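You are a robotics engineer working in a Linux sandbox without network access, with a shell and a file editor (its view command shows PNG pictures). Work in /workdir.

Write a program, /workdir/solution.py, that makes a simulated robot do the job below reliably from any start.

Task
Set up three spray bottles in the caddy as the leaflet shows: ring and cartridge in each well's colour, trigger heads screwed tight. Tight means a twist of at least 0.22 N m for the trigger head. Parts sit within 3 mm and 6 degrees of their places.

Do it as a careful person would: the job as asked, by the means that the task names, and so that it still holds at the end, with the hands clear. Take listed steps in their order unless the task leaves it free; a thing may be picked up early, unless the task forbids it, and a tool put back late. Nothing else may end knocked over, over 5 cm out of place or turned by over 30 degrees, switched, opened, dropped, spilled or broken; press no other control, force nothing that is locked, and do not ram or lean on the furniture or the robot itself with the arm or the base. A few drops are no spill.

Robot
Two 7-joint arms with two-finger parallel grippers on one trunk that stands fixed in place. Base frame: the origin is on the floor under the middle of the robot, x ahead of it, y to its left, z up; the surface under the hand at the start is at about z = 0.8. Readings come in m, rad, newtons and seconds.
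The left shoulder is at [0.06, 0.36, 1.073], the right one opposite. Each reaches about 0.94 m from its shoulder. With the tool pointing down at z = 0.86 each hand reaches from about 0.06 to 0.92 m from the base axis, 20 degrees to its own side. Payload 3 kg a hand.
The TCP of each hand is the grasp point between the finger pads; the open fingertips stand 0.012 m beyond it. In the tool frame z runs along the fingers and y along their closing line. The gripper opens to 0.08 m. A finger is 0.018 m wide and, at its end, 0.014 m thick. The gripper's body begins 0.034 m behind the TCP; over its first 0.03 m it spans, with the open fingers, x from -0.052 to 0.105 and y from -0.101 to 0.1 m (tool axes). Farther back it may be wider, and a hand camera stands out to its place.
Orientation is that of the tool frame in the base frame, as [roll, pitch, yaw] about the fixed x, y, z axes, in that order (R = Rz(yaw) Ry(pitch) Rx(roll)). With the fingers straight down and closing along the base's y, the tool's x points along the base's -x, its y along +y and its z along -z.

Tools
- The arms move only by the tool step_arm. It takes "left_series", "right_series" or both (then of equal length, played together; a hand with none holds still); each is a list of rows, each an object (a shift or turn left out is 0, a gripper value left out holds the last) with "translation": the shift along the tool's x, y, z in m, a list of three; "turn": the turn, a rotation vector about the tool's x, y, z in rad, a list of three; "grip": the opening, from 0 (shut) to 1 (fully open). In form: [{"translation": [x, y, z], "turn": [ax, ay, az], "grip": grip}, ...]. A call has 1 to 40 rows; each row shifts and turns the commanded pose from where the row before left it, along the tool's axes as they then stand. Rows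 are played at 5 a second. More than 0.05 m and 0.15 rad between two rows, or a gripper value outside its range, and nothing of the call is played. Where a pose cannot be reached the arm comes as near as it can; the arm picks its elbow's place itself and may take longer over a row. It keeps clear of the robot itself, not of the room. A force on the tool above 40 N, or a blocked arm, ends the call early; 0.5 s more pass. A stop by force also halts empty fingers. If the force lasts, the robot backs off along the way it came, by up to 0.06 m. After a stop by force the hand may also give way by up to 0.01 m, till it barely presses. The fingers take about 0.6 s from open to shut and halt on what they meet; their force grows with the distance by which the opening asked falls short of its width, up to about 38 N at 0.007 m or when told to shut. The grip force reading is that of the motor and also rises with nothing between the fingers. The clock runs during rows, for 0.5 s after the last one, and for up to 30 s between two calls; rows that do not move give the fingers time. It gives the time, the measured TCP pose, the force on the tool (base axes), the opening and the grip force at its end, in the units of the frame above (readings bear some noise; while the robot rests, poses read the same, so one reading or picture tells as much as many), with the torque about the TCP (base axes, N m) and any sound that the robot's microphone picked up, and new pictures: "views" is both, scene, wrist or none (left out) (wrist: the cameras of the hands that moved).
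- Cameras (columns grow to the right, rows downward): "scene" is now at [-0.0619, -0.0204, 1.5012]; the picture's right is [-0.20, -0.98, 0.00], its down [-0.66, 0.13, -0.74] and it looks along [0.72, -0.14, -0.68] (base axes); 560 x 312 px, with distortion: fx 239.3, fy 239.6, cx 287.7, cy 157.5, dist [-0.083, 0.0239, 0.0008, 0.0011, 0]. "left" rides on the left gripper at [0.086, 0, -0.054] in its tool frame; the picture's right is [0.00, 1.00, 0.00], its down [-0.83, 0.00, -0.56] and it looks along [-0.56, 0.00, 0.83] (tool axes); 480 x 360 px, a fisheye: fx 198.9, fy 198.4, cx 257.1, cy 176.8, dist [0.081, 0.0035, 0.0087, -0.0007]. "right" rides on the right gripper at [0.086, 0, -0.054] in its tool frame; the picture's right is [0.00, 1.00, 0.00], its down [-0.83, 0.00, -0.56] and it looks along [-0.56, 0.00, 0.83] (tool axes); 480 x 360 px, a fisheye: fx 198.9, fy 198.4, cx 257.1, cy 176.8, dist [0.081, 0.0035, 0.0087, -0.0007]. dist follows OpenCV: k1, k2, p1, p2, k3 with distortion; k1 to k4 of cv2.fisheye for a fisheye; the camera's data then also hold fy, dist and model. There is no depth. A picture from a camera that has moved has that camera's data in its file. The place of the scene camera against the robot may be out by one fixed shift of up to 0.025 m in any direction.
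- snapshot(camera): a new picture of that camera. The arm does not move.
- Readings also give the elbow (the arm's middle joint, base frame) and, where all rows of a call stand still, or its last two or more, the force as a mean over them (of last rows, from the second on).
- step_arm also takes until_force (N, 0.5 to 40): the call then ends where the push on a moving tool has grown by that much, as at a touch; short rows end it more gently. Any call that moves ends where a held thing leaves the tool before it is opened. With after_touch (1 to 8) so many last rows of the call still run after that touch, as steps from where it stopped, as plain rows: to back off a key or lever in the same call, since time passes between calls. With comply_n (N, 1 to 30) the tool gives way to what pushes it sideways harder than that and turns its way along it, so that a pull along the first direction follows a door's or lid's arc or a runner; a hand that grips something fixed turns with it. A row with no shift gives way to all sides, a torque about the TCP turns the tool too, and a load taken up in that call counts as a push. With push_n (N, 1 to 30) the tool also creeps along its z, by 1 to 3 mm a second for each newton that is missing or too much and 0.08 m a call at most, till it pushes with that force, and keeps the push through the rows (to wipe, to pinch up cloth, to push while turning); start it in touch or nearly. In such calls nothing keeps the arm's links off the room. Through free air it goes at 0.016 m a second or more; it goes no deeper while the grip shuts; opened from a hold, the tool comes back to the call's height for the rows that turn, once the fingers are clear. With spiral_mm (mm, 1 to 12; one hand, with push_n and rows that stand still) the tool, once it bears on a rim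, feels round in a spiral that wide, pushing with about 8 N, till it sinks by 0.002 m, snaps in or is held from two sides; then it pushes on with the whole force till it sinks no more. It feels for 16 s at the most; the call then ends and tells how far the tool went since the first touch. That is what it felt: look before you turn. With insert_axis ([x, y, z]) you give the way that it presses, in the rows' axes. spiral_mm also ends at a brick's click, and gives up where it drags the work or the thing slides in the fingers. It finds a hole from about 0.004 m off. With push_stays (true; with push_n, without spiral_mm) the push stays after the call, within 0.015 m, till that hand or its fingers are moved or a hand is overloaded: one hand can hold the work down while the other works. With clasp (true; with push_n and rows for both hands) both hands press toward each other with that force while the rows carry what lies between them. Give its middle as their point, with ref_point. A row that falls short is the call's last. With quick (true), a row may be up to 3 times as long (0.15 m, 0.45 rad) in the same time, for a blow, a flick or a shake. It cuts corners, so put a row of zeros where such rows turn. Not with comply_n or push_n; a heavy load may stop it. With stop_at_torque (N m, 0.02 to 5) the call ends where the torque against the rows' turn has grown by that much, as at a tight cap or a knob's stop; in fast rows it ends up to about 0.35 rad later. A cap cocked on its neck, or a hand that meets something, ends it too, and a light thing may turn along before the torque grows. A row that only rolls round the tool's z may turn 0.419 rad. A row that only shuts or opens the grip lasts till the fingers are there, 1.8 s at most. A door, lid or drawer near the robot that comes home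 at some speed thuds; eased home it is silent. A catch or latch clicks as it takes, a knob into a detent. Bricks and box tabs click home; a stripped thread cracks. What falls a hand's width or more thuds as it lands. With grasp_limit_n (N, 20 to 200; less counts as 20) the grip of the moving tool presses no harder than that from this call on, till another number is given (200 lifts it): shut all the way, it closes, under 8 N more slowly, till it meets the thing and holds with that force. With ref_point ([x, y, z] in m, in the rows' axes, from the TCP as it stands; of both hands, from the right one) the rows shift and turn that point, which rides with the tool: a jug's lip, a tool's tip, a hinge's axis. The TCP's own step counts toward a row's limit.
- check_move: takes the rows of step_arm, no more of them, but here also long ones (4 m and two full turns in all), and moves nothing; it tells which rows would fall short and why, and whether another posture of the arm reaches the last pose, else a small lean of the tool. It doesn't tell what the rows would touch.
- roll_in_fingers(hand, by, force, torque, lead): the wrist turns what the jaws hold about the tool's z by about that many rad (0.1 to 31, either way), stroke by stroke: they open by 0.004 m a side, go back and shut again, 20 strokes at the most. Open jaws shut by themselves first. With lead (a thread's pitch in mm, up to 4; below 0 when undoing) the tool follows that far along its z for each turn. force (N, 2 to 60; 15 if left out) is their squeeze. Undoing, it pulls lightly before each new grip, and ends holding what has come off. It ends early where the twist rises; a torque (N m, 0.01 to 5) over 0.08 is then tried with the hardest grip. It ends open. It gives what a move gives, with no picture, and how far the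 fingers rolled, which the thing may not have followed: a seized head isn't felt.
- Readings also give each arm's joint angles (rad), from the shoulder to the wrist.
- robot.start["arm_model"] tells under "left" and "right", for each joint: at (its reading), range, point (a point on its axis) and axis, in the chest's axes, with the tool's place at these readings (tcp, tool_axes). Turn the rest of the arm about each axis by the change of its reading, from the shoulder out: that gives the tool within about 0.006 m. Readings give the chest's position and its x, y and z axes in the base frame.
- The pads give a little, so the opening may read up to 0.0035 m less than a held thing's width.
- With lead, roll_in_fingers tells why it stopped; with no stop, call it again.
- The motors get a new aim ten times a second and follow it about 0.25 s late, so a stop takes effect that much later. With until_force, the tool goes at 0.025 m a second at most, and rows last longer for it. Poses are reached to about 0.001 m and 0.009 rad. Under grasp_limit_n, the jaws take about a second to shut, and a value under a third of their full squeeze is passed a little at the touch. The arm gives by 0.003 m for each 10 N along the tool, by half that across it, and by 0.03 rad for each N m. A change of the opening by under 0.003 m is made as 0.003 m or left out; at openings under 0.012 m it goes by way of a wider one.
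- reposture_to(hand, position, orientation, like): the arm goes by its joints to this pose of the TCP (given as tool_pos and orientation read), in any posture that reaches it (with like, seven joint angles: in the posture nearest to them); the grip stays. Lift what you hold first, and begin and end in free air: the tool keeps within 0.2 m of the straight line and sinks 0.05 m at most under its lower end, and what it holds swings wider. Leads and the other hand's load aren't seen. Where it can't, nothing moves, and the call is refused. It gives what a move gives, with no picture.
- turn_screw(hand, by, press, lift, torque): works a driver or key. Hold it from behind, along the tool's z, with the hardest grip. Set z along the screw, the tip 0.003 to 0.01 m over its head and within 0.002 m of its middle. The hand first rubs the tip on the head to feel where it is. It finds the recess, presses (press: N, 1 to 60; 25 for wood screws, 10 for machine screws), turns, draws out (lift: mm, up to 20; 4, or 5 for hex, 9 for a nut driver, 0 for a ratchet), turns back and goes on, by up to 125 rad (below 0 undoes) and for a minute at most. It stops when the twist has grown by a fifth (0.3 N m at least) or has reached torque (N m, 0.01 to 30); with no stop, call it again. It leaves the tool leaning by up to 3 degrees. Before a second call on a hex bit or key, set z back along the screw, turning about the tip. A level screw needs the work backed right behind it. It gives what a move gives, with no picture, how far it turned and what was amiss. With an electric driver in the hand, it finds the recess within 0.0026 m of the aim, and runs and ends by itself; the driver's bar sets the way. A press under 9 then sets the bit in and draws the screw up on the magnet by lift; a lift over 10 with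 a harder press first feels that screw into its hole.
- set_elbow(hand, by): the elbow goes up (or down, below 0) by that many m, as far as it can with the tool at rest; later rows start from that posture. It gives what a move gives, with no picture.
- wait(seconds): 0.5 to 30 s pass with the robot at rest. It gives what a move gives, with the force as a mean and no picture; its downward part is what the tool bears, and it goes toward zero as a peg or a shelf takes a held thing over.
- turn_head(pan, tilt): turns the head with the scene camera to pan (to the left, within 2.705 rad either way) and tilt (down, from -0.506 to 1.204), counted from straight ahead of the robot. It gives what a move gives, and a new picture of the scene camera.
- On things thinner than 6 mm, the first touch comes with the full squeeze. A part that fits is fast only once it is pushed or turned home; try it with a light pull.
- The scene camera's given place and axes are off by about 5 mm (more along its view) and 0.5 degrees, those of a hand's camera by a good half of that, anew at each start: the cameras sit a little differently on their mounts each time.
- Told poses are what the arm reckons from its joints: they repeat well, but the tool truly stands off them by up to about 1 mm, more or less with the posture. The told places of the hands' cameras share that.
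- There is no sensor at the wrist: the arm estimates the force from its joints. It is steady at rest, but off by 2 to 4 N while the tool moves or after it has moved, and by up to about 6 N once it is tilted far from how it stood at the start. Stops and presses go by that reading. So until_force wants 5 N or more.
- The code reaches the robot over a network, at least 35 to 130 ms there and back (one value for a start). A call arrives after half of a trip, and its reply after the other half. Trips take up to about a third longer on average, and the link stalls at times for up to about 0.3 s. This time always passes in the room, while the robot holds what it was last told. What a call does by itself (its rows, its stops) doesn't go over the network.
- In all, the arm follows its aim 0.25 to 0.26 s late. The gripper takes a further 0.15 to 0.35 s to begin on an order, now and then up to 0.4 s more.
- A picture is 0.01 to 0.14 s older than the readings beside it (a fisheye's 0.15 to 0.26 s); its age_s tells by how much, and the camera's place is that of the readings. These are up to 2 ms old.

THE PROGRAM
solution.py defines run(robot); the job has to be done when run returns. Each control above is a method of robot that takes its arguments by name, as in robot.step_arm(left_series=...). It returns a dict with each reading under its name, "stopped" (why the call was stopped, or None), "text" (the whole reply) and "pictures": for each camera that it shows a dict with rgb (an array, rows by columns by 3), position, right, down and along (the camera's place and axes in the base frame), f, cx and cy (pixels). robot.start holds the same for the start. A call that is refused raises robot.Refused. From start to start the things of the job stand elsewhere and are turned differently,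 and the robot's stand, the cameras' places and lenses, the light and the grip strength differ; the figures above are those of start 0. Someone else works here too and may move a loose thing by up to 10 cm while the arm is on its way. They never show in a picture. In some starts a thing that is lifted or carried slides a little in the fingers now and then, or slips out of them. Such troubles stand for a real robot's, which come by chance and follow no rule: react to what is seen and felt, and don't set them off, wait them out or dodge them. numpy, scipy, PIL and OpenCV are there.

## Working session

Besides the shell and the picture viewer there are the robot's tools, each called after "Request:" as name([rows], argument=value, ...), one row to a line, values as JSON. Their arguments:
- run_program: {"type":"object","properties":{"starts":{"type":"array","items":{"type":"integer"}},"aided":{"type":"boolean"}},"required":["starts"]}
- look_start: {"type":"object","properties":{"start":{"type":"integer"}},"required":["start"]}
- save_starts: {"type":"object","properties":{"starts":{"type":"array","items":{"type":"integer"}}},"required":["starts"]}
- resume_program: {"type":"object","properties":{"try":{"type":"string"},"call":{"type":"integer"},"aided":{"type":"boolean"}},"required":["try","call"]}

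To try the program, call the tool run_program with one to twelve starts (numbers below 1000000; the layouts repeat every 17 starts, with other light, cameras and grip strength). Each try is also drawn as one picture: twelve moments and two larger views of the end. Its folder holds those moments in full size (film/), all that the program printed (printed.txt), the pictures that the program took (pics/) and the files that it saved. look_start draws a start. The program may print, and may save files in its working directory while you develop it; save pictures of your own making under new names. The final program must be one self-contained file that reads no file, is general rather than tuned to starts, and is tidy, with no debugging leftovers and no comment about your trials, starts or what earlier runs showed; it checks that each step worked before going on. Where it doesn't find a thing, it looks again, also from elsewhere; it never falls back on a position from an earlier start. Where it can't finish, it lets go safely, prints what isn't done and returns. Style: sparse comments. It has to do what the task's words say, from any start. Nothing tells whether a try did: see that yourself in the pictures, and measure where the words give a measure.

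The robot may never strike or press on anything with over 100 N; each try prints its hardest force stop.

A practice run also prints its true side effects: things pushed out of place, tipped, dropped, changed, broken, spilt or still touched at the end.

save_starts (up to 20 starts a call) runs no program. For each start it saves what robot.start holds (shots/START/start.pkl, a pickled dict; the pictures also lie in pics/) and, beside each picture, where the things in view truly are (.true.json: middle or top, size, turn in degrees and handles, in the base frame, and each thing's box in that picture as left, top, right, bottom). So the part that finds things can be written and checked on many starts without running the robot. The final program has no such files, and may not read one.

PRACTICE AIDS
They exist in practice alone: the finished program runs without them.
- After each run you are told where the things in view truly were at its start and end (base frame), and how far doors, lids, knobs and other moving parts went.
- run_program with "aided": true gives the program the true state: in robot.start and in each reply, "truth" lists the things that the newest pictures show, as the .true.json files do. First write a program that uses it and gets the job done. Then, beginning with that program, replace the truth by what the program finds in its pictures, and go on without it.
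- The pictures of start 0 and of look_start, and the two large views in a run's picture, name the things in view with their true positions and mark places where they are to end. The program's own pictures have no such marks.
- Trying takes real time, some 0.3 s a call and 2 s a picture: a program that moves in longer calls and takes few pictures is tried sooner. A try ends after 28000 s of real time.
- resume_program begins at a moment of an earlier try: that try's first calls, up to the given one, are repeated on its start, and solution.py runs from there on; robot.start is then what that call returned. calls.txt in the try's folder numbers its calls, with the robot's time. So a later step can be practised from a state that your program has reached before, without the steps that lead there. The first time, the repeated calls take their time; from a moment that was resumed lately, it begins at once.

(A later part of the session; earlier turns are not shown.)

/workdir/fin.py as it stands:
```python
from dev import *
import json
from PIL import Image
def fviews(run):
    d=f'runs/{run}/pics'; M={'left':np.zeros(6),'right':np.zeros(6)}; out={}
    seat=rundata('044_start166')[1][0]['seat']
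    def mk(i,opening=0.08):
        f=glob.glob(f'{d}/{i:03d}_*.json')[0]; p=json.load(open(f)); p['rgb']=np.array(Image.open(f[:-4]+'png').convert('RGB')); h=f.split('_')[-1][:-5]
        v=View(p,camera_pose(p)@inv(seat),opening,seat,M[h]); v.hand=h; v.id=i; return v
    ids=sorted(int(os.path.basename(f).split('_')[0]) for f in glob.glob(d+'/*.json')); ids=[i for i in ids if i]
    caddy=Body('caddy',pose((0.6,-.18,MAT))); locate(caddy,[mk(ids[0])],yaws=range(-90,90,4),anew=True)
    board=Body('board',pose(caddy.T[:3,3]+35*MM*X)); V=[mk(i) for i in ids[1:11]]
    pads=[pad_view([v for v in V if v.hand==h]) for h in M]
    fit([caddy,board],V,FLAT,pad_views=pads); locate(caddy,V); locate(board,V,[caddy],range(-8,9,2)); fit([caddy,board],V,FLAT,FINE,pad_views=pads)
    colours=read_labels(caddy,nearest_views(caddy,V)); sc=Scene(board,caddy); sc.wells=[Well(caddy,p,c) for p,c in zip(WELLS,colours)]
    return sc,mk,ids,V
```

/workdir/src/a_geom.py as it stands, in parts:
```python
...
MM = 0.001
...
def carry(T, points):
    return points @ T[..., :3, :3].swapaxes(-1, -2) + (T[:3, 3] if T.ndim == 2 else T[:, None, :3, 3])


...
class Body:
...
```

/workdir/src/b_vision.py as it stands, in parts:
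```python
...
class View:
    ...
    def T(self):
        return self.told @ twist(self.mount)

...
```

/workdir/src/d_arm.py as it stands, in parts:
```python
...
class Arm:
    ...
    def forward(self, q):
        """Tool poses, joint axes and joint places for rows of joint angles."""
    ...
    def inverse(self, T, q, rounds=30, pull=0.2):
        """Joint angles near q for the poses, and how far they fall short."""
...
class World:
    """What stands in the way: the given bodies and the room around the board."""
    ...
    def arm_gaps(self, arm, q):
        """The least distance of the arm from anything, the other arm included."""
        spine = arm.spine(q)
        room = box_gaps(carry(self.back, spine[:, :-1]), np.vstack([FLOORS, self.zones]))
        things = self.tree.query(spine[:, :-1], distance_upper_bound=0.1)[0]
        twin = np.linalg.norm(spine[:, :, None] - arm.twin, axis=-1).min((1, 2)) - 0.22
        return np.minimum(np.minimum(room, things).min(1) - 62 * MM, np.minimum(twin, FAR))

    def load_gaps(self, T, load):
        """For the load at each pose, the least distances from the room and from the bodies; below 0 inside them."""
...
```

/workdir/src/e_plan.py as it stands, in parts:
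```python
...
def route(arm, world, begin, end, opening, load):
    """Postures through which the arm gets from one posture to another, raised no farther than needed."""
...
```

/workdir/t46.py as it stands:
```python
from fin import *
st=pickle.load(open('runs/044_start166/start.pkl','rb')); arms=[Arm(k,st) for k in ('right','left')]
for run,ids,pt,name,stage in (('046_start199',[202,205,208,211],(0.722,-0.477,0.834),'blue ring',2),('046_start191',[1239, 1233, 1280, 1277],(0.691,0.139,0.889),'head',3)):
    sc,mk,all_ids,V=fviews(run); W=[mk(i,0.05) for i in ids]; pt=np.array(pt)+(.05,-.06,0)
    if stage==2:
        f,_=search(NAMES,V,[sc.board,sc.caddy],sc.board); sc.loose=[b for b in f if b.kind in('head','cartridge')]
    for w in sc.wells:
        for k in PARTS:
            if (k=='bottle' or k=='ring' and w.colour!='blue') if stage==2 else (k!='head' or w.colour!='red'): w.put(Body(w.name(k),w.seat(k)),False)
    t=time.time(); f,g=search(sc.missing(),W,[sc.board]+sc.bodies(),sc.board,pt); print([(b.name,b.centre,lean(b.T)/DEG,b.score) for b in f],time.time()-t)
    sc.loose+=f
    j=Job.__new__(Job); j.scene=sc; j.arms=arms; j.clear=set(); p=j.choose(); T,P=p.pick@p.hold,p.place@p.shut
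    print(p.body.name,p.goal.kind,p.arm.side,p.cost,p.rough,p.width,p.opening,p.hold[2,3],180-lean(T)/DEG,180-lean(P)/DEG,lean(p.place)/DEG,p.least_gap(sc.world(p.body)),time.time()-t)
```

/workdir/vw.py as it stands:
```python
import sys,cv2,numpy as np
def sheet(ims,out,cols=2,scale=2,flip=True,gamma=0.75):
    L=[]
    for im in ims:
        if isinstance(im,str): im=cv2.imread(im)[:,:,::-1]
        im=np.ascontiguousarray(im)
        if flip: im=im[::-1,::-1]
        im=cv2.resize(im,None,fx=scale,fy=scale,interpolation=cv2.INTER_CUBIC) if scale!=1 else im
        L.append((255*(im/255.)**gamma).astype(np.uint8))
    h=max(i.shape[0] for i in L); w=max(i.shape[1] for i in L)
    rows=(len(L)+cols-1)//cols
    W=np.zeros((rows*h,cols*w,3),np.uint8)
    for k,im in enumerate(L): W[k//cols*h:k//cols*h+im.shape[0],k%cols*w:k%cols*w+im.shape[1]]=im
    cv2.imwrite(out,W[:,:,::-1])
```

```bash
cd /workdir; cat src/d_arm.py; sed -n 1,288p src/a_geom.py
```

```text
# ---------------------------------------------------------------- arms and room

class Arm:
    HOME = np.array([0, 0, 0, 1.9, 0, 1.25, -0.78])
    STIFF = np.array([1, 0.3, 2, 0.3, 0.4, 0.3, 0.1])

    def __init__(self, side, start):
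        model = start["arm_model"][side]
        chest = pose(start["chest position"], np.transpose(start["chest axes"]))
        self.side, self.mount = side, np.zeros(6)
        self.zero, (self.low, self.high) = np.array(model["at"]), np.transpose(model["range"])
        self.low[3] = max(self.low[3], 0.5)  # short of the straight elbow
        self.points = carry(chest, np.array(model["point"]))
        self.axes = unit(np.array(model["axis"]) @ chest[:3, :3].T)
        self.tool = chest @ pose(model["tcp"], Rotation.from_matrix(np.transpose(model["tool_axes"])).as_matrix())
        self.shoulder = self.points[1]
        self.parked = pose((0.3, np.sign(self.shoulder[1]) * 0.45, 1.25)) @ DOWN
        self.parked_joints = self.solve(self.parked[None])[0][0]
        self.twin = self.spine(self.parked_joints[None])[0] * (1, -1, 1)  # the other arm, parked

    def forward(self, q):
        """Tool poses, joint axes and joint places for rows of joint angles."""
        T = np.tile(np.eye(4), (len(q), 1, 1))
        R, axes, points = T[:, :3, :3], [], []
        for axis, point, angle in zip(self.axes, self.points, (q - self.zero).T[..., None, None]):
            axes.append(R @ axis)
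            points.append(R @ point + T[:, :3, 3])
            K = np.cross(np.eye(3), axis)
            R[:] = R @ (np.eye(3) + np.sin(angle) * K + (1 - np.cos(angle)) * (K @ K))
            T[:, :3, 3] = points[-1] - R @ point
        return T @ self.tool, np.stack(axes, 1), np.stack(points, 1)

    def spine(self, q):
        """Points along the forearm and the wrist, and last the middle of the hand."""
        T, _, joints = self.forward(q)
        forearm = [joints[:, 3] + share * (joints[:, 5] - joints[:, 3]) for share in (0, 0.4, 0.7, 1)]
        return np.stack(forearm + [T[:, :3, 3] - back * T[:, :3, 2] for back in (0.21, 0.07)], 1)

    def inverse(self, T, q, rounds=30, pull=0.2):
        """Joint angles near q for the poses, and how far they fall short."""
        for left in range(rounds, 0, -1):
            now, axes, points = self.forward(q)
            error = np.c_[(T - now)[:, :3, 3], 0.2 * rotvec(T[:, :3, :3] @ now[:, :3, :3].swapaxes(1, 2))]
            Jt = np.concatenate([np.cross(axes, now[:, None, :3, 3] - points), 0.2 * axes], 2)
            J = Jt.swapaxes(1, 2)
            ease = np.maximum(self.low + 0.4 - q, 0) - np.maximum(q - self.high + 0.4, 0)
            drift = (pull * (left > 6) * (self.STIFF * (self.HOME - q) + 4 * ease))[..., None]
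            step = (drift + Jt @ np.linalg.solve(J @ Jt + 2e-4 * np.eye(6), error[..., None] - J @ drift))[..., 0]
            step /= np.maximum(1, abs(step).max(1, keepdims=True) / 0.5)
            q = np.clip(q + step, self.low + 0.06, self.high - 0.06)
        return q, np.linalg.norm(error, axis=1)

    def spare_reach(self, T):
        """How much farther the wrist could get from the shoulder with the tool at each pose."""
        local = carry(inv(T), self.shoulder[None])[:, 0]
        return 0.717 - np.hypot(np.hypot(local[:, 0], local[:, 1]) - 0.088, local[:, 2] + 0.21)

    def strain(self, q):
        room = np.minimum(q - self.low, self.high - q)
        return np.sum(self.STIFF * (q - self.HOME) ** 2 + 30 * np.maximum(0.4 - room, 0) ** 2, -1)

    def solve(self, T):
        """The easiest posture for each pose, and its strain (infinite if out of reach)."""
        goals, q = np.repeat(T, 3, 0), np.tile(self.HOME, (3 * len(T), 1))
        q[:, 0] = heading(goals[:, :3, 3] - self.shoulder)
        q[:, 4] = np.tile((0, 1.6, -1.6), len(T))
        roll = heading((inv(self.forward(q)[0]) @ goals)[:, :3, 0])
        q[:, 6] += wrap(roll)
        q, error = self.inverse(goals, q)
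        strain = np.where(error < 0.5 * MM, self.strain(q), np.inf).reshape(-1, 3)
        return q.reshape(-1, 3, 7)[np.arange(len(T)), strain.argmin(1)], strain.min(1)


def box_gaps(points, boxes, corners=itertools.repeat(0.0)):
    """Signed distance from each point to the nearest of the boxes, whose upright edges may be rounded."""
    gaps = np.full(points.shape[:-1], np.inf, points.dtype)
    for box, radius in zip(boxes.astype(points.dtype), corners):
        x, y, z = (np.maximum(low - points[..., k], points[..., k] - high) for k, (low, high) in enumerate(box))
        gaps = np.minimum(gaps, beyond(beyond(x + radius, y + radius) - radius, z))
    return gaps


def beyond(a, b):
    return np.sqrt(np.maximum(a, 0) ** 2 + np.maximum(b, 0) ** 2) + np.minimum(np.maximum(a, b), 0)


# Tool frame: palm, its bulge in two steps, flange, plug, camera, boom, wrist, knob. A finger counts y from its pad.
HAND = MM * np.array([[(-18.5, 18.5), (-104, 104), (-104, -35)], [(-25.5, 25.5), (-104, 0), (-92, -70)],
                      [(-32, 32), (-104, 0), (-140, -92)], [(-32.5, 32.5), (-45, 50), (-105, -88)],
                      [(-54, 0), (-16, 16), (-82, -47)], [(72, 113), (-18, 18), (-85, -47)],
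                      [(20, 100), (-14, 14), (-102, -70)], [(-45, 45), (-45, 45), (-215, -105)],
                      [(0, 80), (0, 80), (-158, -112)]])
HAND_CORNERS = [radius * MM for radius in (6, 6, 10, 32, 4, 2, 2, 45, 28)]
FINGER = MM * np.array([[(-9, 9), (0, 14.5), (-7.5, 12)], [(-10, 10), (0, 20), (-14, -7.5)],
                        [(-11, 11), (3, 26), (-35, -14)]])
# Board frame: what the hands may come close to, and the walls, shelf and stored things that they keep off.
FLOORS = np.array([[(-0.2, 1), (-1, 2), (-1, COUNTER - MAT)], [(-0.16, 0.16), (-0.39, 0.39), (-1, 0)]])
KEEP_OFF = MM * np.array([
    [(-999, 999), (-999, -620), (-99, 999)], [(440, 999), (-999, 999), (-99, 999)],
    [(250, 999), (-999, 999), (590, 999)], [(226, 999), (-999, 999), (-99, 24)],
    [(210, 999), (0, 280), (-99, 52)], [(205, 999), (-430, -340), (-99, 72)],
    [(245, 999), (300, 999), (-99, 150)], [(290, 999), (140, 290), (-99, 300)],
    [(335, 999), (-999, 999), (-99, 300)], [(140, 999), (500, 999), (-99, 150)]])
FAR = 25 * MM
BATCH = 128


def hand_gaps(points, T, opening, sweep=0.0, far=14 * MM):
    """The least distance of the hand at each pose from the points; sweep adds its way in along z."""
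    hand, finger = HAND.copy(), FINGER.copy()
    hand[:, 2, 0] -= sweep
    finger[:, 2, 0] -= sweep
    half, gaps = np.broadcast_to(opening, len(T)) / 2, np.full(len(T), far)
    for k in range(0, len(T), 24):
        rows = np.arange(k, min(k + 24, len(T)))
        middles = T[rows, :3, 3] - 0.08 * T[rows, :3, 2]
        near = points[((points > middles.min(0) - 0.16) & (points < middles.max(0) + 0.16)).all(1)]
        back = inv(T[rows]).astype(np.float32)
        x, y, z = (back[:, :3, :3] @ near.T.astype(np.float32) + back[:, :3, 3:]).swapaxes(0, 1)
        pad = abs(y) - half[rows, None].astype(np.float32)
        by_hand = (z < far - 35 * MM) & (abs(y) < 104 * MM + far) & (abs(x - 30 * MM) < 84 * MM + far)
        by_finger = (z < far + 12 * MM) & (abs(x) < 11 * MM + far) & (abs(pad - 13 * MM) < 13 * MM + far)
        for close, across, boxes, corners in ((by_hand, y, hand, HAND_CORNERS), (by_finger, pad, finger, (0, 0, 0))):
            counts = close.sum(1)
            if counts.any():
                found = box_gaps(np.array([x[close], across[close], z[close]]).T, boxes, corners)
                hit = rows[counts > 0]
                gaps[hit] = np.minimum(gaps[hit], np.minimum.reduceat(found, (counts.cumsum() - counts)[counts > 0]))
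    return gaps


class World:
    """What stands in the way: the given bodies and the room around the board."""

    def __init__(self, board, bodies, zones=(), give=0.0):
        self.back, self.bodies, self.zones = inv(board.T), [board, *bodies], np.array([*KEEP_OFF, *zones])
        self.zones[self.zones[:, 2, 1] < 0.1] += give * np.array([(1, 0), (1, -1), (0, -0.5)])
        self.points = np.vstack([body.skin for body in self.bodies])
        self.tree = cKDTree(self.points)

    def room_gaps(self, T, opening):
        """Distances of the hand from the floors and from the zones."""
        hand, finger = (np.vstack([block(*box) for box in boxes]) for boxes in (HAND, FINGER))
        finger = finger + np.broadcast_to(opening, len(T))[:, None, None] * Y / 2
        corners = np.hstack([np.tile(hand, (len(T), 1, 1)), finger, finger * (1, -1, 1)])
        corners = carry(self.back @ T, corners).astype(np.float32)
        floors = box_gaps(corners, FLOORS)
        floors[:, :len(hand)] -= 3 * MM
        return floors.min(1), box_gaps(corners, self.zones).min(1)

    def arm_gaps(self, arm, q):
        """The least distance of the arm from anything, the other arm included."""
        spine = arm.spine(q)
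        room = box_gaps(carry(self.back, spine[:, :-1]), np.vstack([FLOORS, self.zones]))
        things = self.tree.query(spine[:, :-1], distance_upper_bound=0.1)[0]
        twin = np.linalg.norm(spine[:, :, None] - arm.twin, axis=-1).min((1, 2)) - 0.22
        return np.minimum(np.minimum(room, things).min(1) - 62 * MM, np.minimum(twin, FAR))

    def load_gaps(self, T, load):
        """For the load at each pose, the least distances from the room and from the bodies; below 0 inside them."""
        if len(T) > BATCH:
            return np.hstack([self.load_gaps(T[k:k + BATCH], load) for k in range(0, len(T), BATCH)])
        points = carry(T, load)
        room = box_gaps(carry(self.back, points), np.vstack([FLOORS, self.zones])).min(1) + 4 * MM
        gaps, low, high = np.full(len(points), FAR), points.min(1) - FAR, points.max(1) + FAR
        for body in self.bodies:
            for piece in body.shape.solids:
                corners = carry(body.T, piece.corners)
                rows = np.flatnonzero(((high > corners.min(0)) & (low < corners.max(0))).all(1))
                if len(rows) and piece.radius < 0.3:
                    near = (points[rows] > corners.min(0) - FAR) & (points[rows] < corners.max(0) + FAR)
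                    row, k = np.nonzero(near.all(2))
                    np.minimum.at(gaps, rows[row], -piece.depth(carry(inv(body.T), points[rows[row], k])))
        return np.array([room, gaps])

    def gaps(self, T, opening):
        """The least distance of the hand from anything; the fingers may come closer to the floors."""
        floors, zones = self.room_gaps(T, opening)
        return np.min([floors + 3 * MM, zones, hand_gaps(self.points, T, opening, far=FAR)], 0)
"""Sets up three spray bottles in the caddy: bottles, rings, cartridges, then trigger heads."""
import copy
import itertools
import warnings

import cv2
import numpy as np
from scipy.spatial import ConvexHull, cKDTree
from scipy.spatial.transform import Rotation

warnings.filterwarnings("ignore", "Gimbal lock")

MM = 0.001
DEG = np.pi / 180
X, Y, Z = np.eye(3)
COUNTER = 0.800
MAT = COUNTER + 12 * MM
COLOURS = ("red", "green", "blue")
PARTS = ("bottle", "ring", "cartridge", "head")
CHANNEL = {"red": 0, "green": 1, "blue": 2, "white": 3, "dark": 4}


# ---------------------------------------------------------------- poses

def pose(p=(0, 0, 0), R=np.eye(3)):
    T = np.eye(4)
    T[:3, :3], T[:3, 3] = R, p
    return T


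def turn(axis, angle):
    """A turn about the axis, or a stack of them for a row of angles."""
    T = np.tile(np.eye(4), np.shape(angle) + (1, 1))
    T[..., :3, :3] = Rotation.from_rotvec(np.multiply.outer(angle, axis)).as_matrix()
    return T


def shift(axis, distance):
    steps = np.multiply.outer(distance, axis)
    T = np.tile(np.eye(4), steps.shape[:-1] + (1, 1))
    T[..., :3, 3] = steps
    return T


def twist(d):
    return pose(d[:3], Rotation.from_rotvec(d[3:]).as_matrix())


def inv(T):
    return np.linalg.inv(T)


def carry(T, points):
    return points @ T[..., :3, :3].swapaxes(-1, -2) + (T[:3, 3] if T.ndim == 2 else T[:, None, :3, 3])


def unit(v):
    return v / np.maximum(np.linalg.norm(v, axis=-1, keepdims=True), 1e-12)


def rotvec(R):
    return Rotation.from_matrix(R).as_rotvec()


def heading(v):
    return np.arctan2(v[..., 1], v[..., 0])


def wrap(angle, period=2 * np.pi):
    return (angle + period / 2) % period - period / 2


def lean(T):
    return np.arccos(np.clip(T[..., 2, 2], -1, 1))


DOWN = turn(Y, np.pi)


# ---------------------------------------------------------------- shapes (given in mm)

def lathe(*profile, sides=24):
    a = np.arange(sides) * 2 * np.pi / sides
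    return np.vstack([np.c_[r * np.cos(a), r * np.sin(a), np.full(sides, z)] for r, z in profile])


def block(x, y, z):
    return np.array(list(itertools.product(x, y, z)), float)


def slab(half, *outline):
    return np.array([(x, y, z) for x, z in outline for y in (-half, half)], float)


def rounded(half, r, z):
    a = (np.arange(16) - np.arange(16) // 4) * np.pi / 6
    corner = np.repeat([(1, 1), (-1, 1), (-1, -1), (1, -1)], 4, axis=0) * (half - r)
    return np.c_[corner + r * np.c_[np.cos(a), np.sin(a)], np.full(16, z)]


def square(half, x, y, z):
    return np.array([(x + a * half, y + b * half, z) for a, b in ((1, 1), (-1, 1), (-1, -1), (1, -1))])


def along(a, b, step):
    n = max(1, int(round(np.linalg.norm(b - a) / step)))
    return a + (b - a) * ((np.arange(n) + 0.5) / n)[:, None]


class Piece:
    """A convex solid of one tone. Holes are outlines on its top face, darker than the face."""

    def __init__(self, points, tone, holes=(), creases=False, clear=False):
        self.hull = ConvexHull(points * MM)
        self.corners = self.hull.points[self.hull.vertices]
        self.planes = np.unique(np.round(self.hull.equations, 7), axis=0)
        self.centre = self.corners.mean(0)
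        self.radius = np.linalg.norm(self.corners - self.centre, axis=1).max()
        self.tone, self.holes, self.creases, self.clear = tone, holes, creases, clear

    def edges(self, step):
        """Rows of point, tangent, the two face normals, the way out of the tone, crease flag."""
        hull = self.hull
        for i, near in enumerate(hull.neighbors):
            for k, j in enumerate(near):
                n1, n2 = hull.equations[i, :3], hull.equations[j, :3]
                if i < j and n1 @ n2 < 0.9999:
                    a, b = hull.points[np.delete(hull.simplices[i], k)]
                    for p in along(a, b, step):
                        yield np.r_[p, unit(b - a), n1, n2, unit(n1 + n2), self.creases and n1 @ n2 < 0.6]
        for hole in self.holes:
            for a, b in zip(hole * MM, np.roll(hole, -1, 0) * MM):
                for p in along(a, b, step):
                    yield np.r_[p, unit(b - a), Z, -Z, np.cross(Z, unit(b - a)), 2]

    def skin(self, step):
        points = []
        for a, b, c in self.hull.points[self.hull.simplices]:
            n = int(max(np.linalg.norm(u - v) for u, v in ((a, b), (b, c), (c, a))) / step * 1.5) + 1
            i, j = np.triu_indices(n + 1)
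            points.append(a + np.outer(i, b - a) / n + np.outer(j - i, c - a) / n)
        points = np.vstack([self.corners] + points)
        return points[np.unique(np.floor(points / step), axis=0, return_index=True)[1]]

    def depth(self, points):
        return -(points @ self.planes[:, :3].T + self.planes[:, 3]).max(-1)

    def hides(self, eye, points, near=1.2 * MM):
        """Whether the lines from the points to the eye pass through the solid."""
        height = points @ self.planes[:, :3].T + self.planes[:, 3]
        slope = unit(eye - points) @ self.planes[:, :3].T
        with np.errstate(divide="ignore", invalid="ignore"):
            t = -(height + 0.1 * MM) / slope
        enter = np.where(slope < 0, t, -np.inf).max(1)
        leave = np.where(slope >= 0, t, np.inf).min(1)
        return (leave > enter) & (leave > near) & (enter < np.linalg.norm(eye - points, axis=1))


class Shape:
    def __init__(self, pieces, step):
        self.pieces = self.solids = pieces
        rows = []
        for piece in pieces:
            own = np.array([np.r_[row, CHANNEL.get(piece.tone, -1)] for row in piece.edges(step * MM)])
            for other in pieces:
                if other is not piece and other.tone == piece.tone:
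                    own = own[other.depth(own[:, :3]) < -0.3 * MM]
            rows.append(own)
        rows = np.vstack(rows)
        self.point, self.tangent, self.face1, self.face2, self.out = rows[:, :15].reshape(-1, 5, 3).swapaxes(0, 1)
        self.mark, self.channel = rows[:, 15].astype(int), rows[:, 16].astype(int)
        self.corners = np.vstack([piece.corners for piece in pieces])
        self.centre = (self.corners.min(0) + self.corners.max(0)) / 2
        self.radius = np.linalg.norm(self.corners - self.centre, axis=1).max()
        self.middle = np.average([p.centre for p in pieces], 0, [p.hull.volume for p in pieces])
        self.opaque = not any(piece.clear for piece in pieces)
        self.enough = 0.5 if self.opaque else 0.38
        self.skin = np.vstack([piece.skin(max(4, min(step, 8)) * MM) for piece in pieces if piece.radius < 0.3])

    def only(self, chosen):
        """Keeps the chosen edge samples."""
        for name in ("point", "tangent", "face1", "face2", "out", "mark", "channel"):
            setattr(self, name, getattr(self, name)[chosen])
        return self

    def hides(self, eye, points):
        hidden = np.zeros(len(points), bool)
        ray = unit(eye - points)
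        for piece in self.pieces:
            close = np.linalg.norm(np.cross(piece.centre - points, ray), axis=1) < piece.radius
            if close.any() and not piece.clear:
                hidden[close] |= piece.hides(eye, points[close])
        return hidden

    def outline(self, eye):
        """The edge samples seen from the eye, and which of them border the tone."""
        one, other = (np.sum((eye - self.point) * face, 1) > 0 for face in (self.face1, self.face2))
        rim = np.where(self.mark == 2, one, one != other)
        seen = np.flatnonzero(rim | (one & other & (self.mark == 1)))
        seen = seen[~self.hides(eye, self.point[seen] + np.outer(self.mark[seen] == 2, 1.5 * MM * Z))]
        return seen, rim[seen]


def ring_shape(colour):
    wall = lathe((14.7, 0), (21.7, 0), (14.7, 12.4), (21.7, 12)).reshape(4, 24, 3)
    return Shape([Piece(wall[:, [k - 2, k - 1, k]].reshape(-1, 3), colour, creases=True) for k in range(0, 24, 2)], 3.5)


def cartridge_shape(colour):
    return Shape([Piece(lathe((8.9, 0), (10.6, 1), (10.6, 46.8)), colour),
                  Piece(lathe((13.6, 46.8), (13.6, 48.6)), "white", holes=[lathe((3, 47.2), sides=12)])], 3)


def post_pieces(foot):
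    return [Piece(lathe((7.9, 0), (7.9, 101), sides=16) + foot, "grey"),
            Piece(lathe((13.9, 101), (13.9, 113), sides=16) + foot, "grey", creases=True,
                  holes=[lathe((3.8, 113), sides=12) + foot])]


def pads_shape():
    """The outer edges of the open fingers' dark pads, in the tool frame."""
    shape = Shape([Piece(block((-9.4, 9.7), (41 * side, 48.8 * side), (-5.1, 8.7)), "dark") for side in (-1, 1)], 1.5)
    return shape.only(abs(shape.point[:, 1]) > 42 * MM)


POSTS = [np.array([115, y, 0]) for y in (-120, 0, 120)]
WELLS = [np.array([0, y, 39.2]) for y in (100, 0, -100)]
SHAPES = {
    "bottle": Shape([
        Piece(np.vstack([rounded(24.7, 9.3, 0), rounded(24.7, 9.3, 83.4), rounded(23.6, 8.2, 84.5)]),
              "glass", clear=True),
        Piece(lathe((18, 85.1), (18, 85.6)), "white"),
        Piece(lathe((13.4, 85.1), (13.8, 115.2)), "white", holes=[lathe((11.4, 115.2))])], 4),
    "head": Shape([
        Piece(lathe((1.9, 0), (1.9, 93.3), sides=12), "white"),
        Piece(lathe((17.8, 93.3), (17.8, 111.5)), "white"),
        Piece(lathe((11.6, 111.5), (11.6, 133)), "white"),
        Piece(slab(9.1, (-24.5, 139.6), (-23, 143.6), (-15.4, 151.3), (-8.1, 152.3), (37.2, 154.6), (37.4, 137.7),
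                   (12.6, 130.5), (-14.1, 130.7)), "white"),
        Piece(block((37, 50.6), (-6.1, 6.1), (140.2, 152.2)), "grey"),
        Piece(slab(4.7, (23.9, 137.8), (35.4, 137.8), (49, 106), (44.2, 104.6)), "grey")], 4),
    "caddy": Shape([Piece(block((-36, 36), (-144.9, 144.9), (0, 39.2)), "white", creases=True,
                          holes=[square(26, *well) for well in WELLS])], 7),
    "board": Shape([Piece(block((-157.5, 157.5), (-387.4, 387.4), (-0.5, 0)), "dark")]
                   + [piece for post in POSTS for piece in post_pieces(post)], 14),
    "leaflet": Shape([Piece(slab(208, (-96, 2), (51, 2), (55, 267)), "grey", creases=True),
                      Piece(block((-96, 98), (-208, 208), (0, 2)), "grey")], 12),
    "post": Shape(post_pieces(np.zeros(3))[1:], 2),
    "tube": Shape([Piece(lathe((1.9, 0), (1.9, 93.3)), "grey")], 2),
    "pads": pads_shape(),
}
SHAPES["held head"] = Shape([Piece(lathe((17.8, 93.3), (17.8, 111.5), sides=48), "grey", creases=True)]
                            + SHAPES["head"].pieces[2:], 4)
SHAPES["caddy"].solids = [Piece(block(x, y, (0, 39.2)), "white") for x, y in (
    *((x, (-145, 145)) for x in ((-36, -26), (26, 36))),
    *(((-36, 36), y) for y in ((-145, -126), (-74, -26), (26, 74), (126, 145))))]
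SHAPES["tube"].only(SHAPES["tube"].point[:, 2] < 30 * MM)
SHAPES["board"].skin = MM * np.vstack([lathe(*((14, z) for z in np.linspace(4, 114, 15)), (7, 114), sides=14) + post
                                       for post in POSTS])
for _colour in COLOURS:
    SHAPES[_colour + " ring"] = ring_shape(_colour)
    SHAPES[_colour + " cartridge"] = cartridge_shape(_colour)


class Body:
    def __init__(self, name, T):
        self.name, self.T, self.shape = name, T, SHAPES[name]
        self.kind = name.split()[-1]
        self.score, self.moves, self.failed = 0.0, 0, []

    @property
    def centre(self):
        return carry(self.T, self.shape.centre)

    @property
    def middle(self):
        return carry(self.T, self.shape.middle)

    @property
    def skin(self):
        return carry(self.T, self.shape.skin)

    def at(self, T):
        return Body(self.name, T)

    def hides(self, eye, points):
        back = inv(self.T)
        return self.shape.hides(carry(back, eye), carry(back, points))
```

```bash
cd /workdir; export OMP_NUM_THREADS=1; tail -1 m1.log | cut -c1-100; cat > t64.py <<'E'
from dev import *
import dev
R=[(s,r) for s in range(17) for r in pickle.load(open(f'lay/routes{s}.pkl','rb'))]
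for s,(kind,goal,arm,(bT,bs),a,b,w,load,l0) in R:
    if not (kind=='head' and goal=='mat' and w<.006): continue
    world=World(Body('board',bT),[Body(*x) for x in bs]); st=[a]+route(arm,world,a,b,w,load)
    q=np.vstack([np.linspace(u,v,int(abs(v-u).max()/.04)+2) for u,v in zip(st,st[1:])]); T=arm.forward(q)[0]; P=carry(world.back@T,l0)
    top=P[...,2].min(1).max()*1000
    print(s,'top %.0f'%top,'tcp',((world.back@arm.forward(np.array(st))[0])[:,2,3]*1000).round())
    if top>260:
        low = [(level, 0, count) for level in (0, 0.96, 1, 1.035, 1.07, 1.105, 1.14) for count in (2, 4)]
        for level, back, count in low + [(1.22, 0, 2), (1.14, 0.12, 2), (1.25, 0.15, 2)]:
            q = np.linspace(a, b, count); T = arm.forward(q)[0]; raised = T.copy()
            raised[:, :3, 3] = np.linspace(*np.maximum(T[[0, -1], :3, 3], (-1, -1, level)), count) - back * X
            vias = arm.inverse(raised, q, 10, 0)[0]; stops=[a, *vias[np.linalg.norm(raised - T, axis=(1, 2)) > 10 * MM], b]
            q = np.vstack([np.linspace(u, v, int(abs(v - u).max() / 0.04) + 2) for u, v in zip(stops, stops[1:])]); T = arm.forward(q)[0]
            gaps = np.minimum(world.gaps(T, w), world.arm_gaps(arm, q) + 10 * MM)[None]; gaps=np.minimum(gaps, world.load_gaps(T, load))
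            wanted = np.minimum(*(gaps[:, [k]] + 0.15 * np.linalg.norm((T - T[k])[:, :2, 3], axis=1) for k in (0, -1)))
            sp=gaps - np.minimum(wanted - 0.2 * abs(wanted), 22 * MM)
            print('   ',level,back,count,'ends',(gaps[:,[0,-1]]*1000).round().ravel(),'min',(gaps.min(1)*1000).round(),'spare',(sp.min(1)*1000).round(1),(sp.argmin(1)/len(q)).round(2))
E
python t64.py
```

```text
== 8 calls 297 short 0.0  63s (54)  hH(74,155)>m(121,-225)rR4 c9g2.5; hH(54,-263)>pPr c4g3.8; hH(-14
0 top 164 tcp [ 96. 188. 188. 107.]
1 top 197 tcp [161. 223. 223. 174.]
2 top 329 tcp [143. 328. 328. 167.]
    0 0 2 ends [10. 25.  1. 25.] min [10. -7.] spare [  2.  -23.1] [0.  0.5]
    0 0 4 ends [10. 25.  1. 25.] min [ 10. -10.] spare [ -3.6 -32. ] [0.5  0.64]
    0.96 0 2 ends [10. 25.  1. 25.] min [10. -7.] spare [  2.  -23.1] [0.  0.5]
    0.96 0 4 ends [10. 25.  1. 25.] min [ 10. -10.] spare [ -0.1 -32. ] [0.5  0.64]
    1 0 2 ends [10. 25.  1. 25.] min [ 1. -7.] spare [ -9.9 -22.6] [0.06 0.44]
    1 0 4 ends [10. 25.  1. 25.] min [ 1. -7.] spare [ -9.9 -16.9] [0.05 0.64]
    1.035 0 2 ends [10. 25.  1. 25.] min [-2. -7.] spare [-14.8 -19.4] [0.09 0.4 ]
    1.035 0 4 ends [10. 25.  1. 25.] min [-2. -7.] spare [-14.8 -15.2] [0.08 0.31]
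    1.07 0 2 ends [10. 25.  1. 25.] min [-23.  -6.] spare [-38.8 -15.3] [0.14 0.2 ]
    1.07 0 4 ends [10. 25.  1. 25.] min [-23.  -5.] spare [-38.8 -11.7] [0.13 0.1 ]
    1.105 0 2 ends [10. 25.  1. 25.] min [-54. -18.] spare [-74.5 -31.3] [0.17 0.17]
    1.105 0 4 ends [10. 25.  1. 25.] min [-54. -18.] spare [-74.5 -31.3] [0.16 0.16]
    1.14 0 2 ends [10. 25.  1. 25.] min [-35. -19.] spare [-56.3 -34.6] [0.21 0.21]
    1.14 0 4 ends [10. 25.  1. 25.] min [-35. -19.] spare [-56.3 -34.6] [0.2 0.2]
    1.22 0 2 ends [10. 25.  1. 25.] min [-24. -19.] spare [-45.3 -41.3] [0.17 0.3 ]
    1.14 0.12 2 ends [10. 25.  1. 25.] min [10. -5.] spare [ 2.  -8.4] [0.   0.08]
    1.25 0.15 2 ends [10. 25.  1. 25.] min [10. -6.] spare [ 2.  -8.3] [0.   0.04]
3 top 198 tcp [100. 223. 223. 223. 223. 111.]
4 top 123 tcp [ 98. 148. 148. 104.]
5 top 164 tcp [128. 188. 188. 104.]
5 top 404 tcp [143. 438. 438. 156.]
    0 0 2 ends [19. 25.  5. 25.] min [17. -7.] spare [ -4.1 -21. ] [0.21 0.83]
    0 0 4 ends [19. 25.  5. 25.] min [16. -6.] spare [ -4.8 -23.9] [0.3  0.83]
    0.96 0 2 ends [19. 25.  5. 25.] min [17. -7.] spare [ -4.1 -21. ] [0.21 0.83]
    0.96 0 4 ends [19. 25.  5. 25.] min [18. -6.] spare [ -2.5 -23.1] [0.23 0.83]
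    1 0 2 ends [19. 25.  5. 25.] min [19. -6.] spare [  3.  -21.2] [0.35 0.59]
    1 0 4 ends [19. 25.  5. 25.] min [19. -6.] spare [  3.  -15.3] [0.39 0.78]
    1.035 0 2 ends [19. 25.  5. 25.] min [19. -2.] spare [  3. -11.] [0.37 0.58]
    1.035 0 4 ends [19. 25.  5. 25.] min [19. -1.] spare [ 3.  -8.9] [0.38 0.29]
    1.07 0 2 ends [19. 25.  5. 25.] min [19. -8.] spare [  3.  -17.8] [0.36 0.27]
    1.07 0 4 ends [19. 25.  5. 25.] min [19. -7.] spare [  3.  -16.6] [0.37 0.2 ]
    1.105 0 2 ends [19. 25.  5. 25.] min [-18. -24.] spare [-39.9 -38.1] [0.27 0.24]
    1.105 0 4 ends [19. 25.  5. 25.] min [-18. -24.] spare [-39.9 -38.1] [0.24 0.22]
    1.14 0 2 ends [19. 25.  5. 25.] min [-13. -24.] spare [-34.8 -39.9] [0.23 0.34]
    1.14 0 4 ends [19. 25.  5. 25.] min [-13. -24.] spare [-34.8 -37.1] [0.21 0.19]
    1.22 0 2 ends [19. 25.  5. 25.] min [-18. -23.] spare [-40.5 -40.5] [0.34 0.34]
    1.14 0.12 2 ends [19. 25.  5. 25.] min [19.  5.] spare [ 3.  -3.3] [0.18 0.12]
    1.25 0.15 2 ends [19. 25.  5. 25.] min [19.  5.] spare [3. 1.] [0.15 0.  ]
7 top 240 tcp [149. 223. 223. 117.]
8 top 309 tcp [161. 328. 328. 118.]
    0 0 2 ends [25. 25.  1. 25.] min [ 3. -7.] spare [-19.2 -28.8] [0.7  0.55]
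    0 0 4 ends [25. 25.  1. 25.] min [25. -5.] spare [  2.7 -24.9] [0.59 0.56]
    0.96 0 2 ends [25. 25.  1. 25.] min [25. -7.] spare [  3.  -29.3] [0.05 0.55]
    0.96 0 4 ends [25. 25.  1. 25.] min [25. -7.] spare [  3.  -21.2] [0.07 0.48]
    1 0 2 ends [25. 25.  1. 25.] min [25. -6.] spare [  3.  -27.7] [0.14 0.39]
    1 0 4 ends [25. 25.  1. 25.] min [25. -5.] spare [  3.  -22.5] [0.14 0.63]
    1.035 0 2 ends [25. 25.  1. 25.] min [25. -4.] spare [ 3.  -4.8] [0.21 0.03]
    1.035 0 4 ends [25. 25.  1. 25.] min [25. -4.] spare [ 3.  -4.8] [0.2  0.02]
    1.07 0 2 ends [25. 25.  1. 25.] min [25. -3.] spare [ 3.  -4.2] [0.28 0.02]
    1.07 0 4 ends [25. 25.  1. 25.] min [25. -3.] spare [ 3.  -4.2] [0.28 0.02]
    1.105 0 2 ends [25. 25.  1. 25.] min [25. -3.] spare [ 3.  -4.6] [0.19 0.04]
    1.105 0 4 ends [25. 25.  1. 25.] min [25. -3.] spare [ 3.  -4.6] [0.17 0.04]
    1.14 0 2 ends [25. 25.  1. 25.] min [25.  1.] spare [ 3.  -4.1] [0.1  0.28]
    1.14 0 4 ends [25. 25.  1. 25.] min [25.  1.] spare [ 3.  -4.1] [0.09 0.25]
    1.22 0 2 ends [25. 25.  1. 25.] min [ 14. -14.] spare [ -8.  -29.7] [0.27 0.42]
    1.14 0.12 2 ends [25. 25.  1. 25.] min [25.  1.] spare [3.  0.2] [0.04 0.  ]
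    1.25 0.15 2 ends [25. 25.  1. 25.] min [25.  1.] spare [3.  0.2] [0.04 0.  ]
8 top 266 tcp [ 99. 293. 293. 105.]
    0 0 2 ends [24. 25.  3. 25.] min [-18. -24.] spare [-40.5 -46.5] [0.36 0.61]
    0 0 4 ends [24. 25.  3. 25.] min [-18. -24.] spare [-40.5 -45.6] [0.6  0.68]
    0.96 0 2 ends [24. 25.  3. 25.] min [-10. -24.] spare [-32.  -45.9] [0.6  0.62]
    0.96 0 4 ends [24. 25.  3. 25.] min [-10. -18.] spare [-31.9 -39.7] [0.29 0.54]
    1 0 2 ends [24. 25.  3. 25.] min [ -6. -12.] spare [-28.5 -34.1] [0.31 0.71]
    1 0 4 ends [24. 25.  3. 25.] min [  5. -10.] spare [-17.4 -31.6] [0.29 0.6 ]
    1.035 0 2 ends [24. 25.  3. 25.] min [24. -9.] spare [  2.8 -31. ] [0.34 0.66]
    1.035 0 4 ends [24. 25.  3. 25.] min [24. -9.] spare [  3.  -30.7] [0.15 0.58]
    1.07 0 2 ends [24. 25.  3. 25.] min [24. -4.] spare [  3.  -26.4] [0.17 0.57]
    1.07 0 4 ends [24. 25.  3. 25.] min [24.  1.] spare [  3. -11.] [0.16 0.51]
    1.105 0 2 ends [24. 25.  3. 25.] min [24. -1.] spare [ 3.  -3.5] [0.18 0.02]
    1.105 0 4 ends [24. 25.  3. 25.] min [24. -1.] spare [ 3.  -3.5] [0.17 0.02]
    1.14 0 2 ends [24. 25.  3. 25.] min [24. -3.] spare [ 3.  -6.3] [0.18 0.02]
    1.14 0 4 ends [24. 25.  3. 25.] min [24. -3.] spare [ 3.  -6.3] [0.18 0.02]
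    1.22 0 2 ends [24. 25.  3. 25.] min [24. -4.] spare [ 3.  -7.8] [0.04 0.02]
    1.14 0.12 2 ends [24. 25.  3. 25.] min [24.  3.] spare [3.  0.5] [0.05 0.  ]
    1.25 0.15 2 ends [24. 25.  3. 25.] min [24.  3.] spare [3.  0.1] [0.07 0.01]
9 top 161 tcp [156. 188. 188. 116.]
11 top 300 tcp [156. 328. 328. 126.]
    0 0 2 ends [25. 25.  6. 25.] min [25.  5.] spare [  3.  -15.8] [0.08 0.57]
    0 0 4 ends [25. 25.  6. 25.] min [25.  6.] spare [  3. -12.] [0.08 0.55]
    0.96 0 2 ends [25. 25.  6. 25.] min [25.  6.] spare [ 3.  -4.7] [0.08 0.38]
    0.96 0 4 ends [25. 25.  6. 25.] min [25.  6.] spare [ 3.  -3.6] [0.07 0.4 ]
    1 0 2 ends [25. 25.  6. 25.] min [25.  1.] spare [ 3.  -3.4] [0.1  0.01]
    1 0 4 ends [25. 25.  6. 25.] min [25.  1.] spare [ 3.  -3.4] [0.1  0.01]
    1.035 0 2 ends [25. 25.  6. 25.] min [25.  1.] spare [ 3.  -3.8] [0.12 0.01]
    1.035 0 4 ends [25. 25.  6. 25.] min [25.  1.] spare [ 3.  -3.8] [0.12 0.01]
    1.07 0 2 ends [25. 25.  6. 25.] min [25.  1.] spare [ 3.  -4.2] [0.14 0.01]
    1.07 0 4 ends [25. 25.  6. 25.] min [25.  1.] spare [ 3.  -4.2] [0.14 0.01]
    1.105 0 2 ends [25. 25.  6. 25.] min [25.  0.] spare [ 3.  -4.7] [0.15 0.01]
    1.105 0 4 ends [25. 25.  6. 25.] min [25.  0.] spare [ 3.  -4.7] [0.14 0.01]
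    1.14 0 2 ends [25. 25.  6. 25.] min [25. -0.] spare [ 3.  -5.2] [0.16 0.01]
    1.14 0 4 ends [25. 25.  6. 25.] min [25. -0.] spare [ 3.  -5.2] [0.16 0.01]
    1.22 0 2 ends [25. 25.  6. 25.] min [25. -1.] spare [ 3.  -6.7] [0.05 0.01]
    1.14 0.12 2 ends [25. 25.  6. 25.] min [25.  6.] spare [3.  1.2] [0.03 0.  ]
    1.25 0.15 2 ends [25. 25.  6. 25.] min [25.  6.] spare [3.  1.2] [0.03 0.  ]
12 top 224 tcp [189. 258. 258. 258. 258. 140.]
12 top 233 tcp [217. 258. 258. 106.]
14 top 198 tcp [162. 223. 223. 132.]
15 top 220 tcp [155. 258. 258. 157.]
16 top 81 tcp [ 97. 105.]
```

```bash
cd /workdir; export OMP_NUM_THREADS=1; cat t47.py | head -30; (timeout 500 python t47.py 047_start205 > o1.txt 2>&1 &) ; timeout 500 python t46.py 2>&1 | tail -15 | cut -c1-250; cat o1.txt | cut -c1-250
```

```text
from dev import *
import re
def reviews(run):
    return [(int(m[1]),int(m[2])) for m in re.finditer(r'REVIEW #(\d+)-(\d+) local',open(f'runs/{run}/log.txt').read())]
def redo(run,a,b):
    V=[shot(run,i) for i in range(a,b+1)]; j=Job.__new__(Job); j.scene=sc=V[0].scene; j.grip=None; j.clear=set(); j.views_around=lambda p:V
    st=pickle.load(open(f'runs/{run}/start.pkl','rb')); j.arms=[Arm(k,st) for k in ('right','left')]
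    j.V=V; j.truth={(t['name'],*np.round(t['centre'],2)):t for v in V for t in v.truth or [] if t['name'].split()[-1] in PARTS and 'spray' not in t['name']}.values()
    j.before=list(sc.loose); j.review(np.mean([v.tool[:3,3] for v in V],0)); return j
rel=lambda j,p:np.round((np.array(p)-j.scene.board.T[:3,3])*1000).astype(int)
def report(j):
    sc=j.scene; o=''
    for b in sc.loose:
        if b not in j.before:
            t=true_of(b,list(j.truth)); e=np.linalg.norm(b.centre-t['centre'])*1000 if t else 999
            o+=f" {'OK' if e<6 else 'BAD'} {b.name}{rel(j,b.centre)}t{lean(b.T)/DEG:.0f} s{b.score:.2f} e{e:.0f};"
    for t in j.truth:
        if min(np.linalg.norm(b.centre-t['centre']) for b in sc.loose+sc.seated())>.008 and t['centre'][2]>.7: o+=f" MISS {t['name'].split()[-1]}{rel(j,t['centre'])}t{t['tilt']};"
    return re.sub(' +',' ',o)
if __name__=='__main__':
    for run in sys.argv[1:]:
        run,*only=run.split(':')
        for a,b in reviews(run):
            if only and str(a) not in only: continue
            t=time.time(); j=redo(run,a,b); print(run[-3:],a,f'{time.time()-t:.0f}s',report(j),flush=True)
[('blue ring', array([ 0.7222, -0.4779,  0.8338]), np.float64(88.69263536705012), np.float64(0.6004956418294664))] 1.8983876705169678
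blue ring well right 22.019017027723145 False 0.044 0.058 0.0168492424049175 46.307364632949856 45.034434970031214 0.04829031781295878 0.002530224621295929 2.0369086265563965
[('head', array([0.692 , 0.1385, 0.8874]), np.float64(176.41730187066992), np.float64(0.6678146468246429))] 4.99187707901001
head mat left 24.043469726535196 False 0.036000000000000004 0.045 0.10250000000000001 64.75128742946261 14.000000000000057 101.0 0.0026250557538305373 6.497674465179443
```

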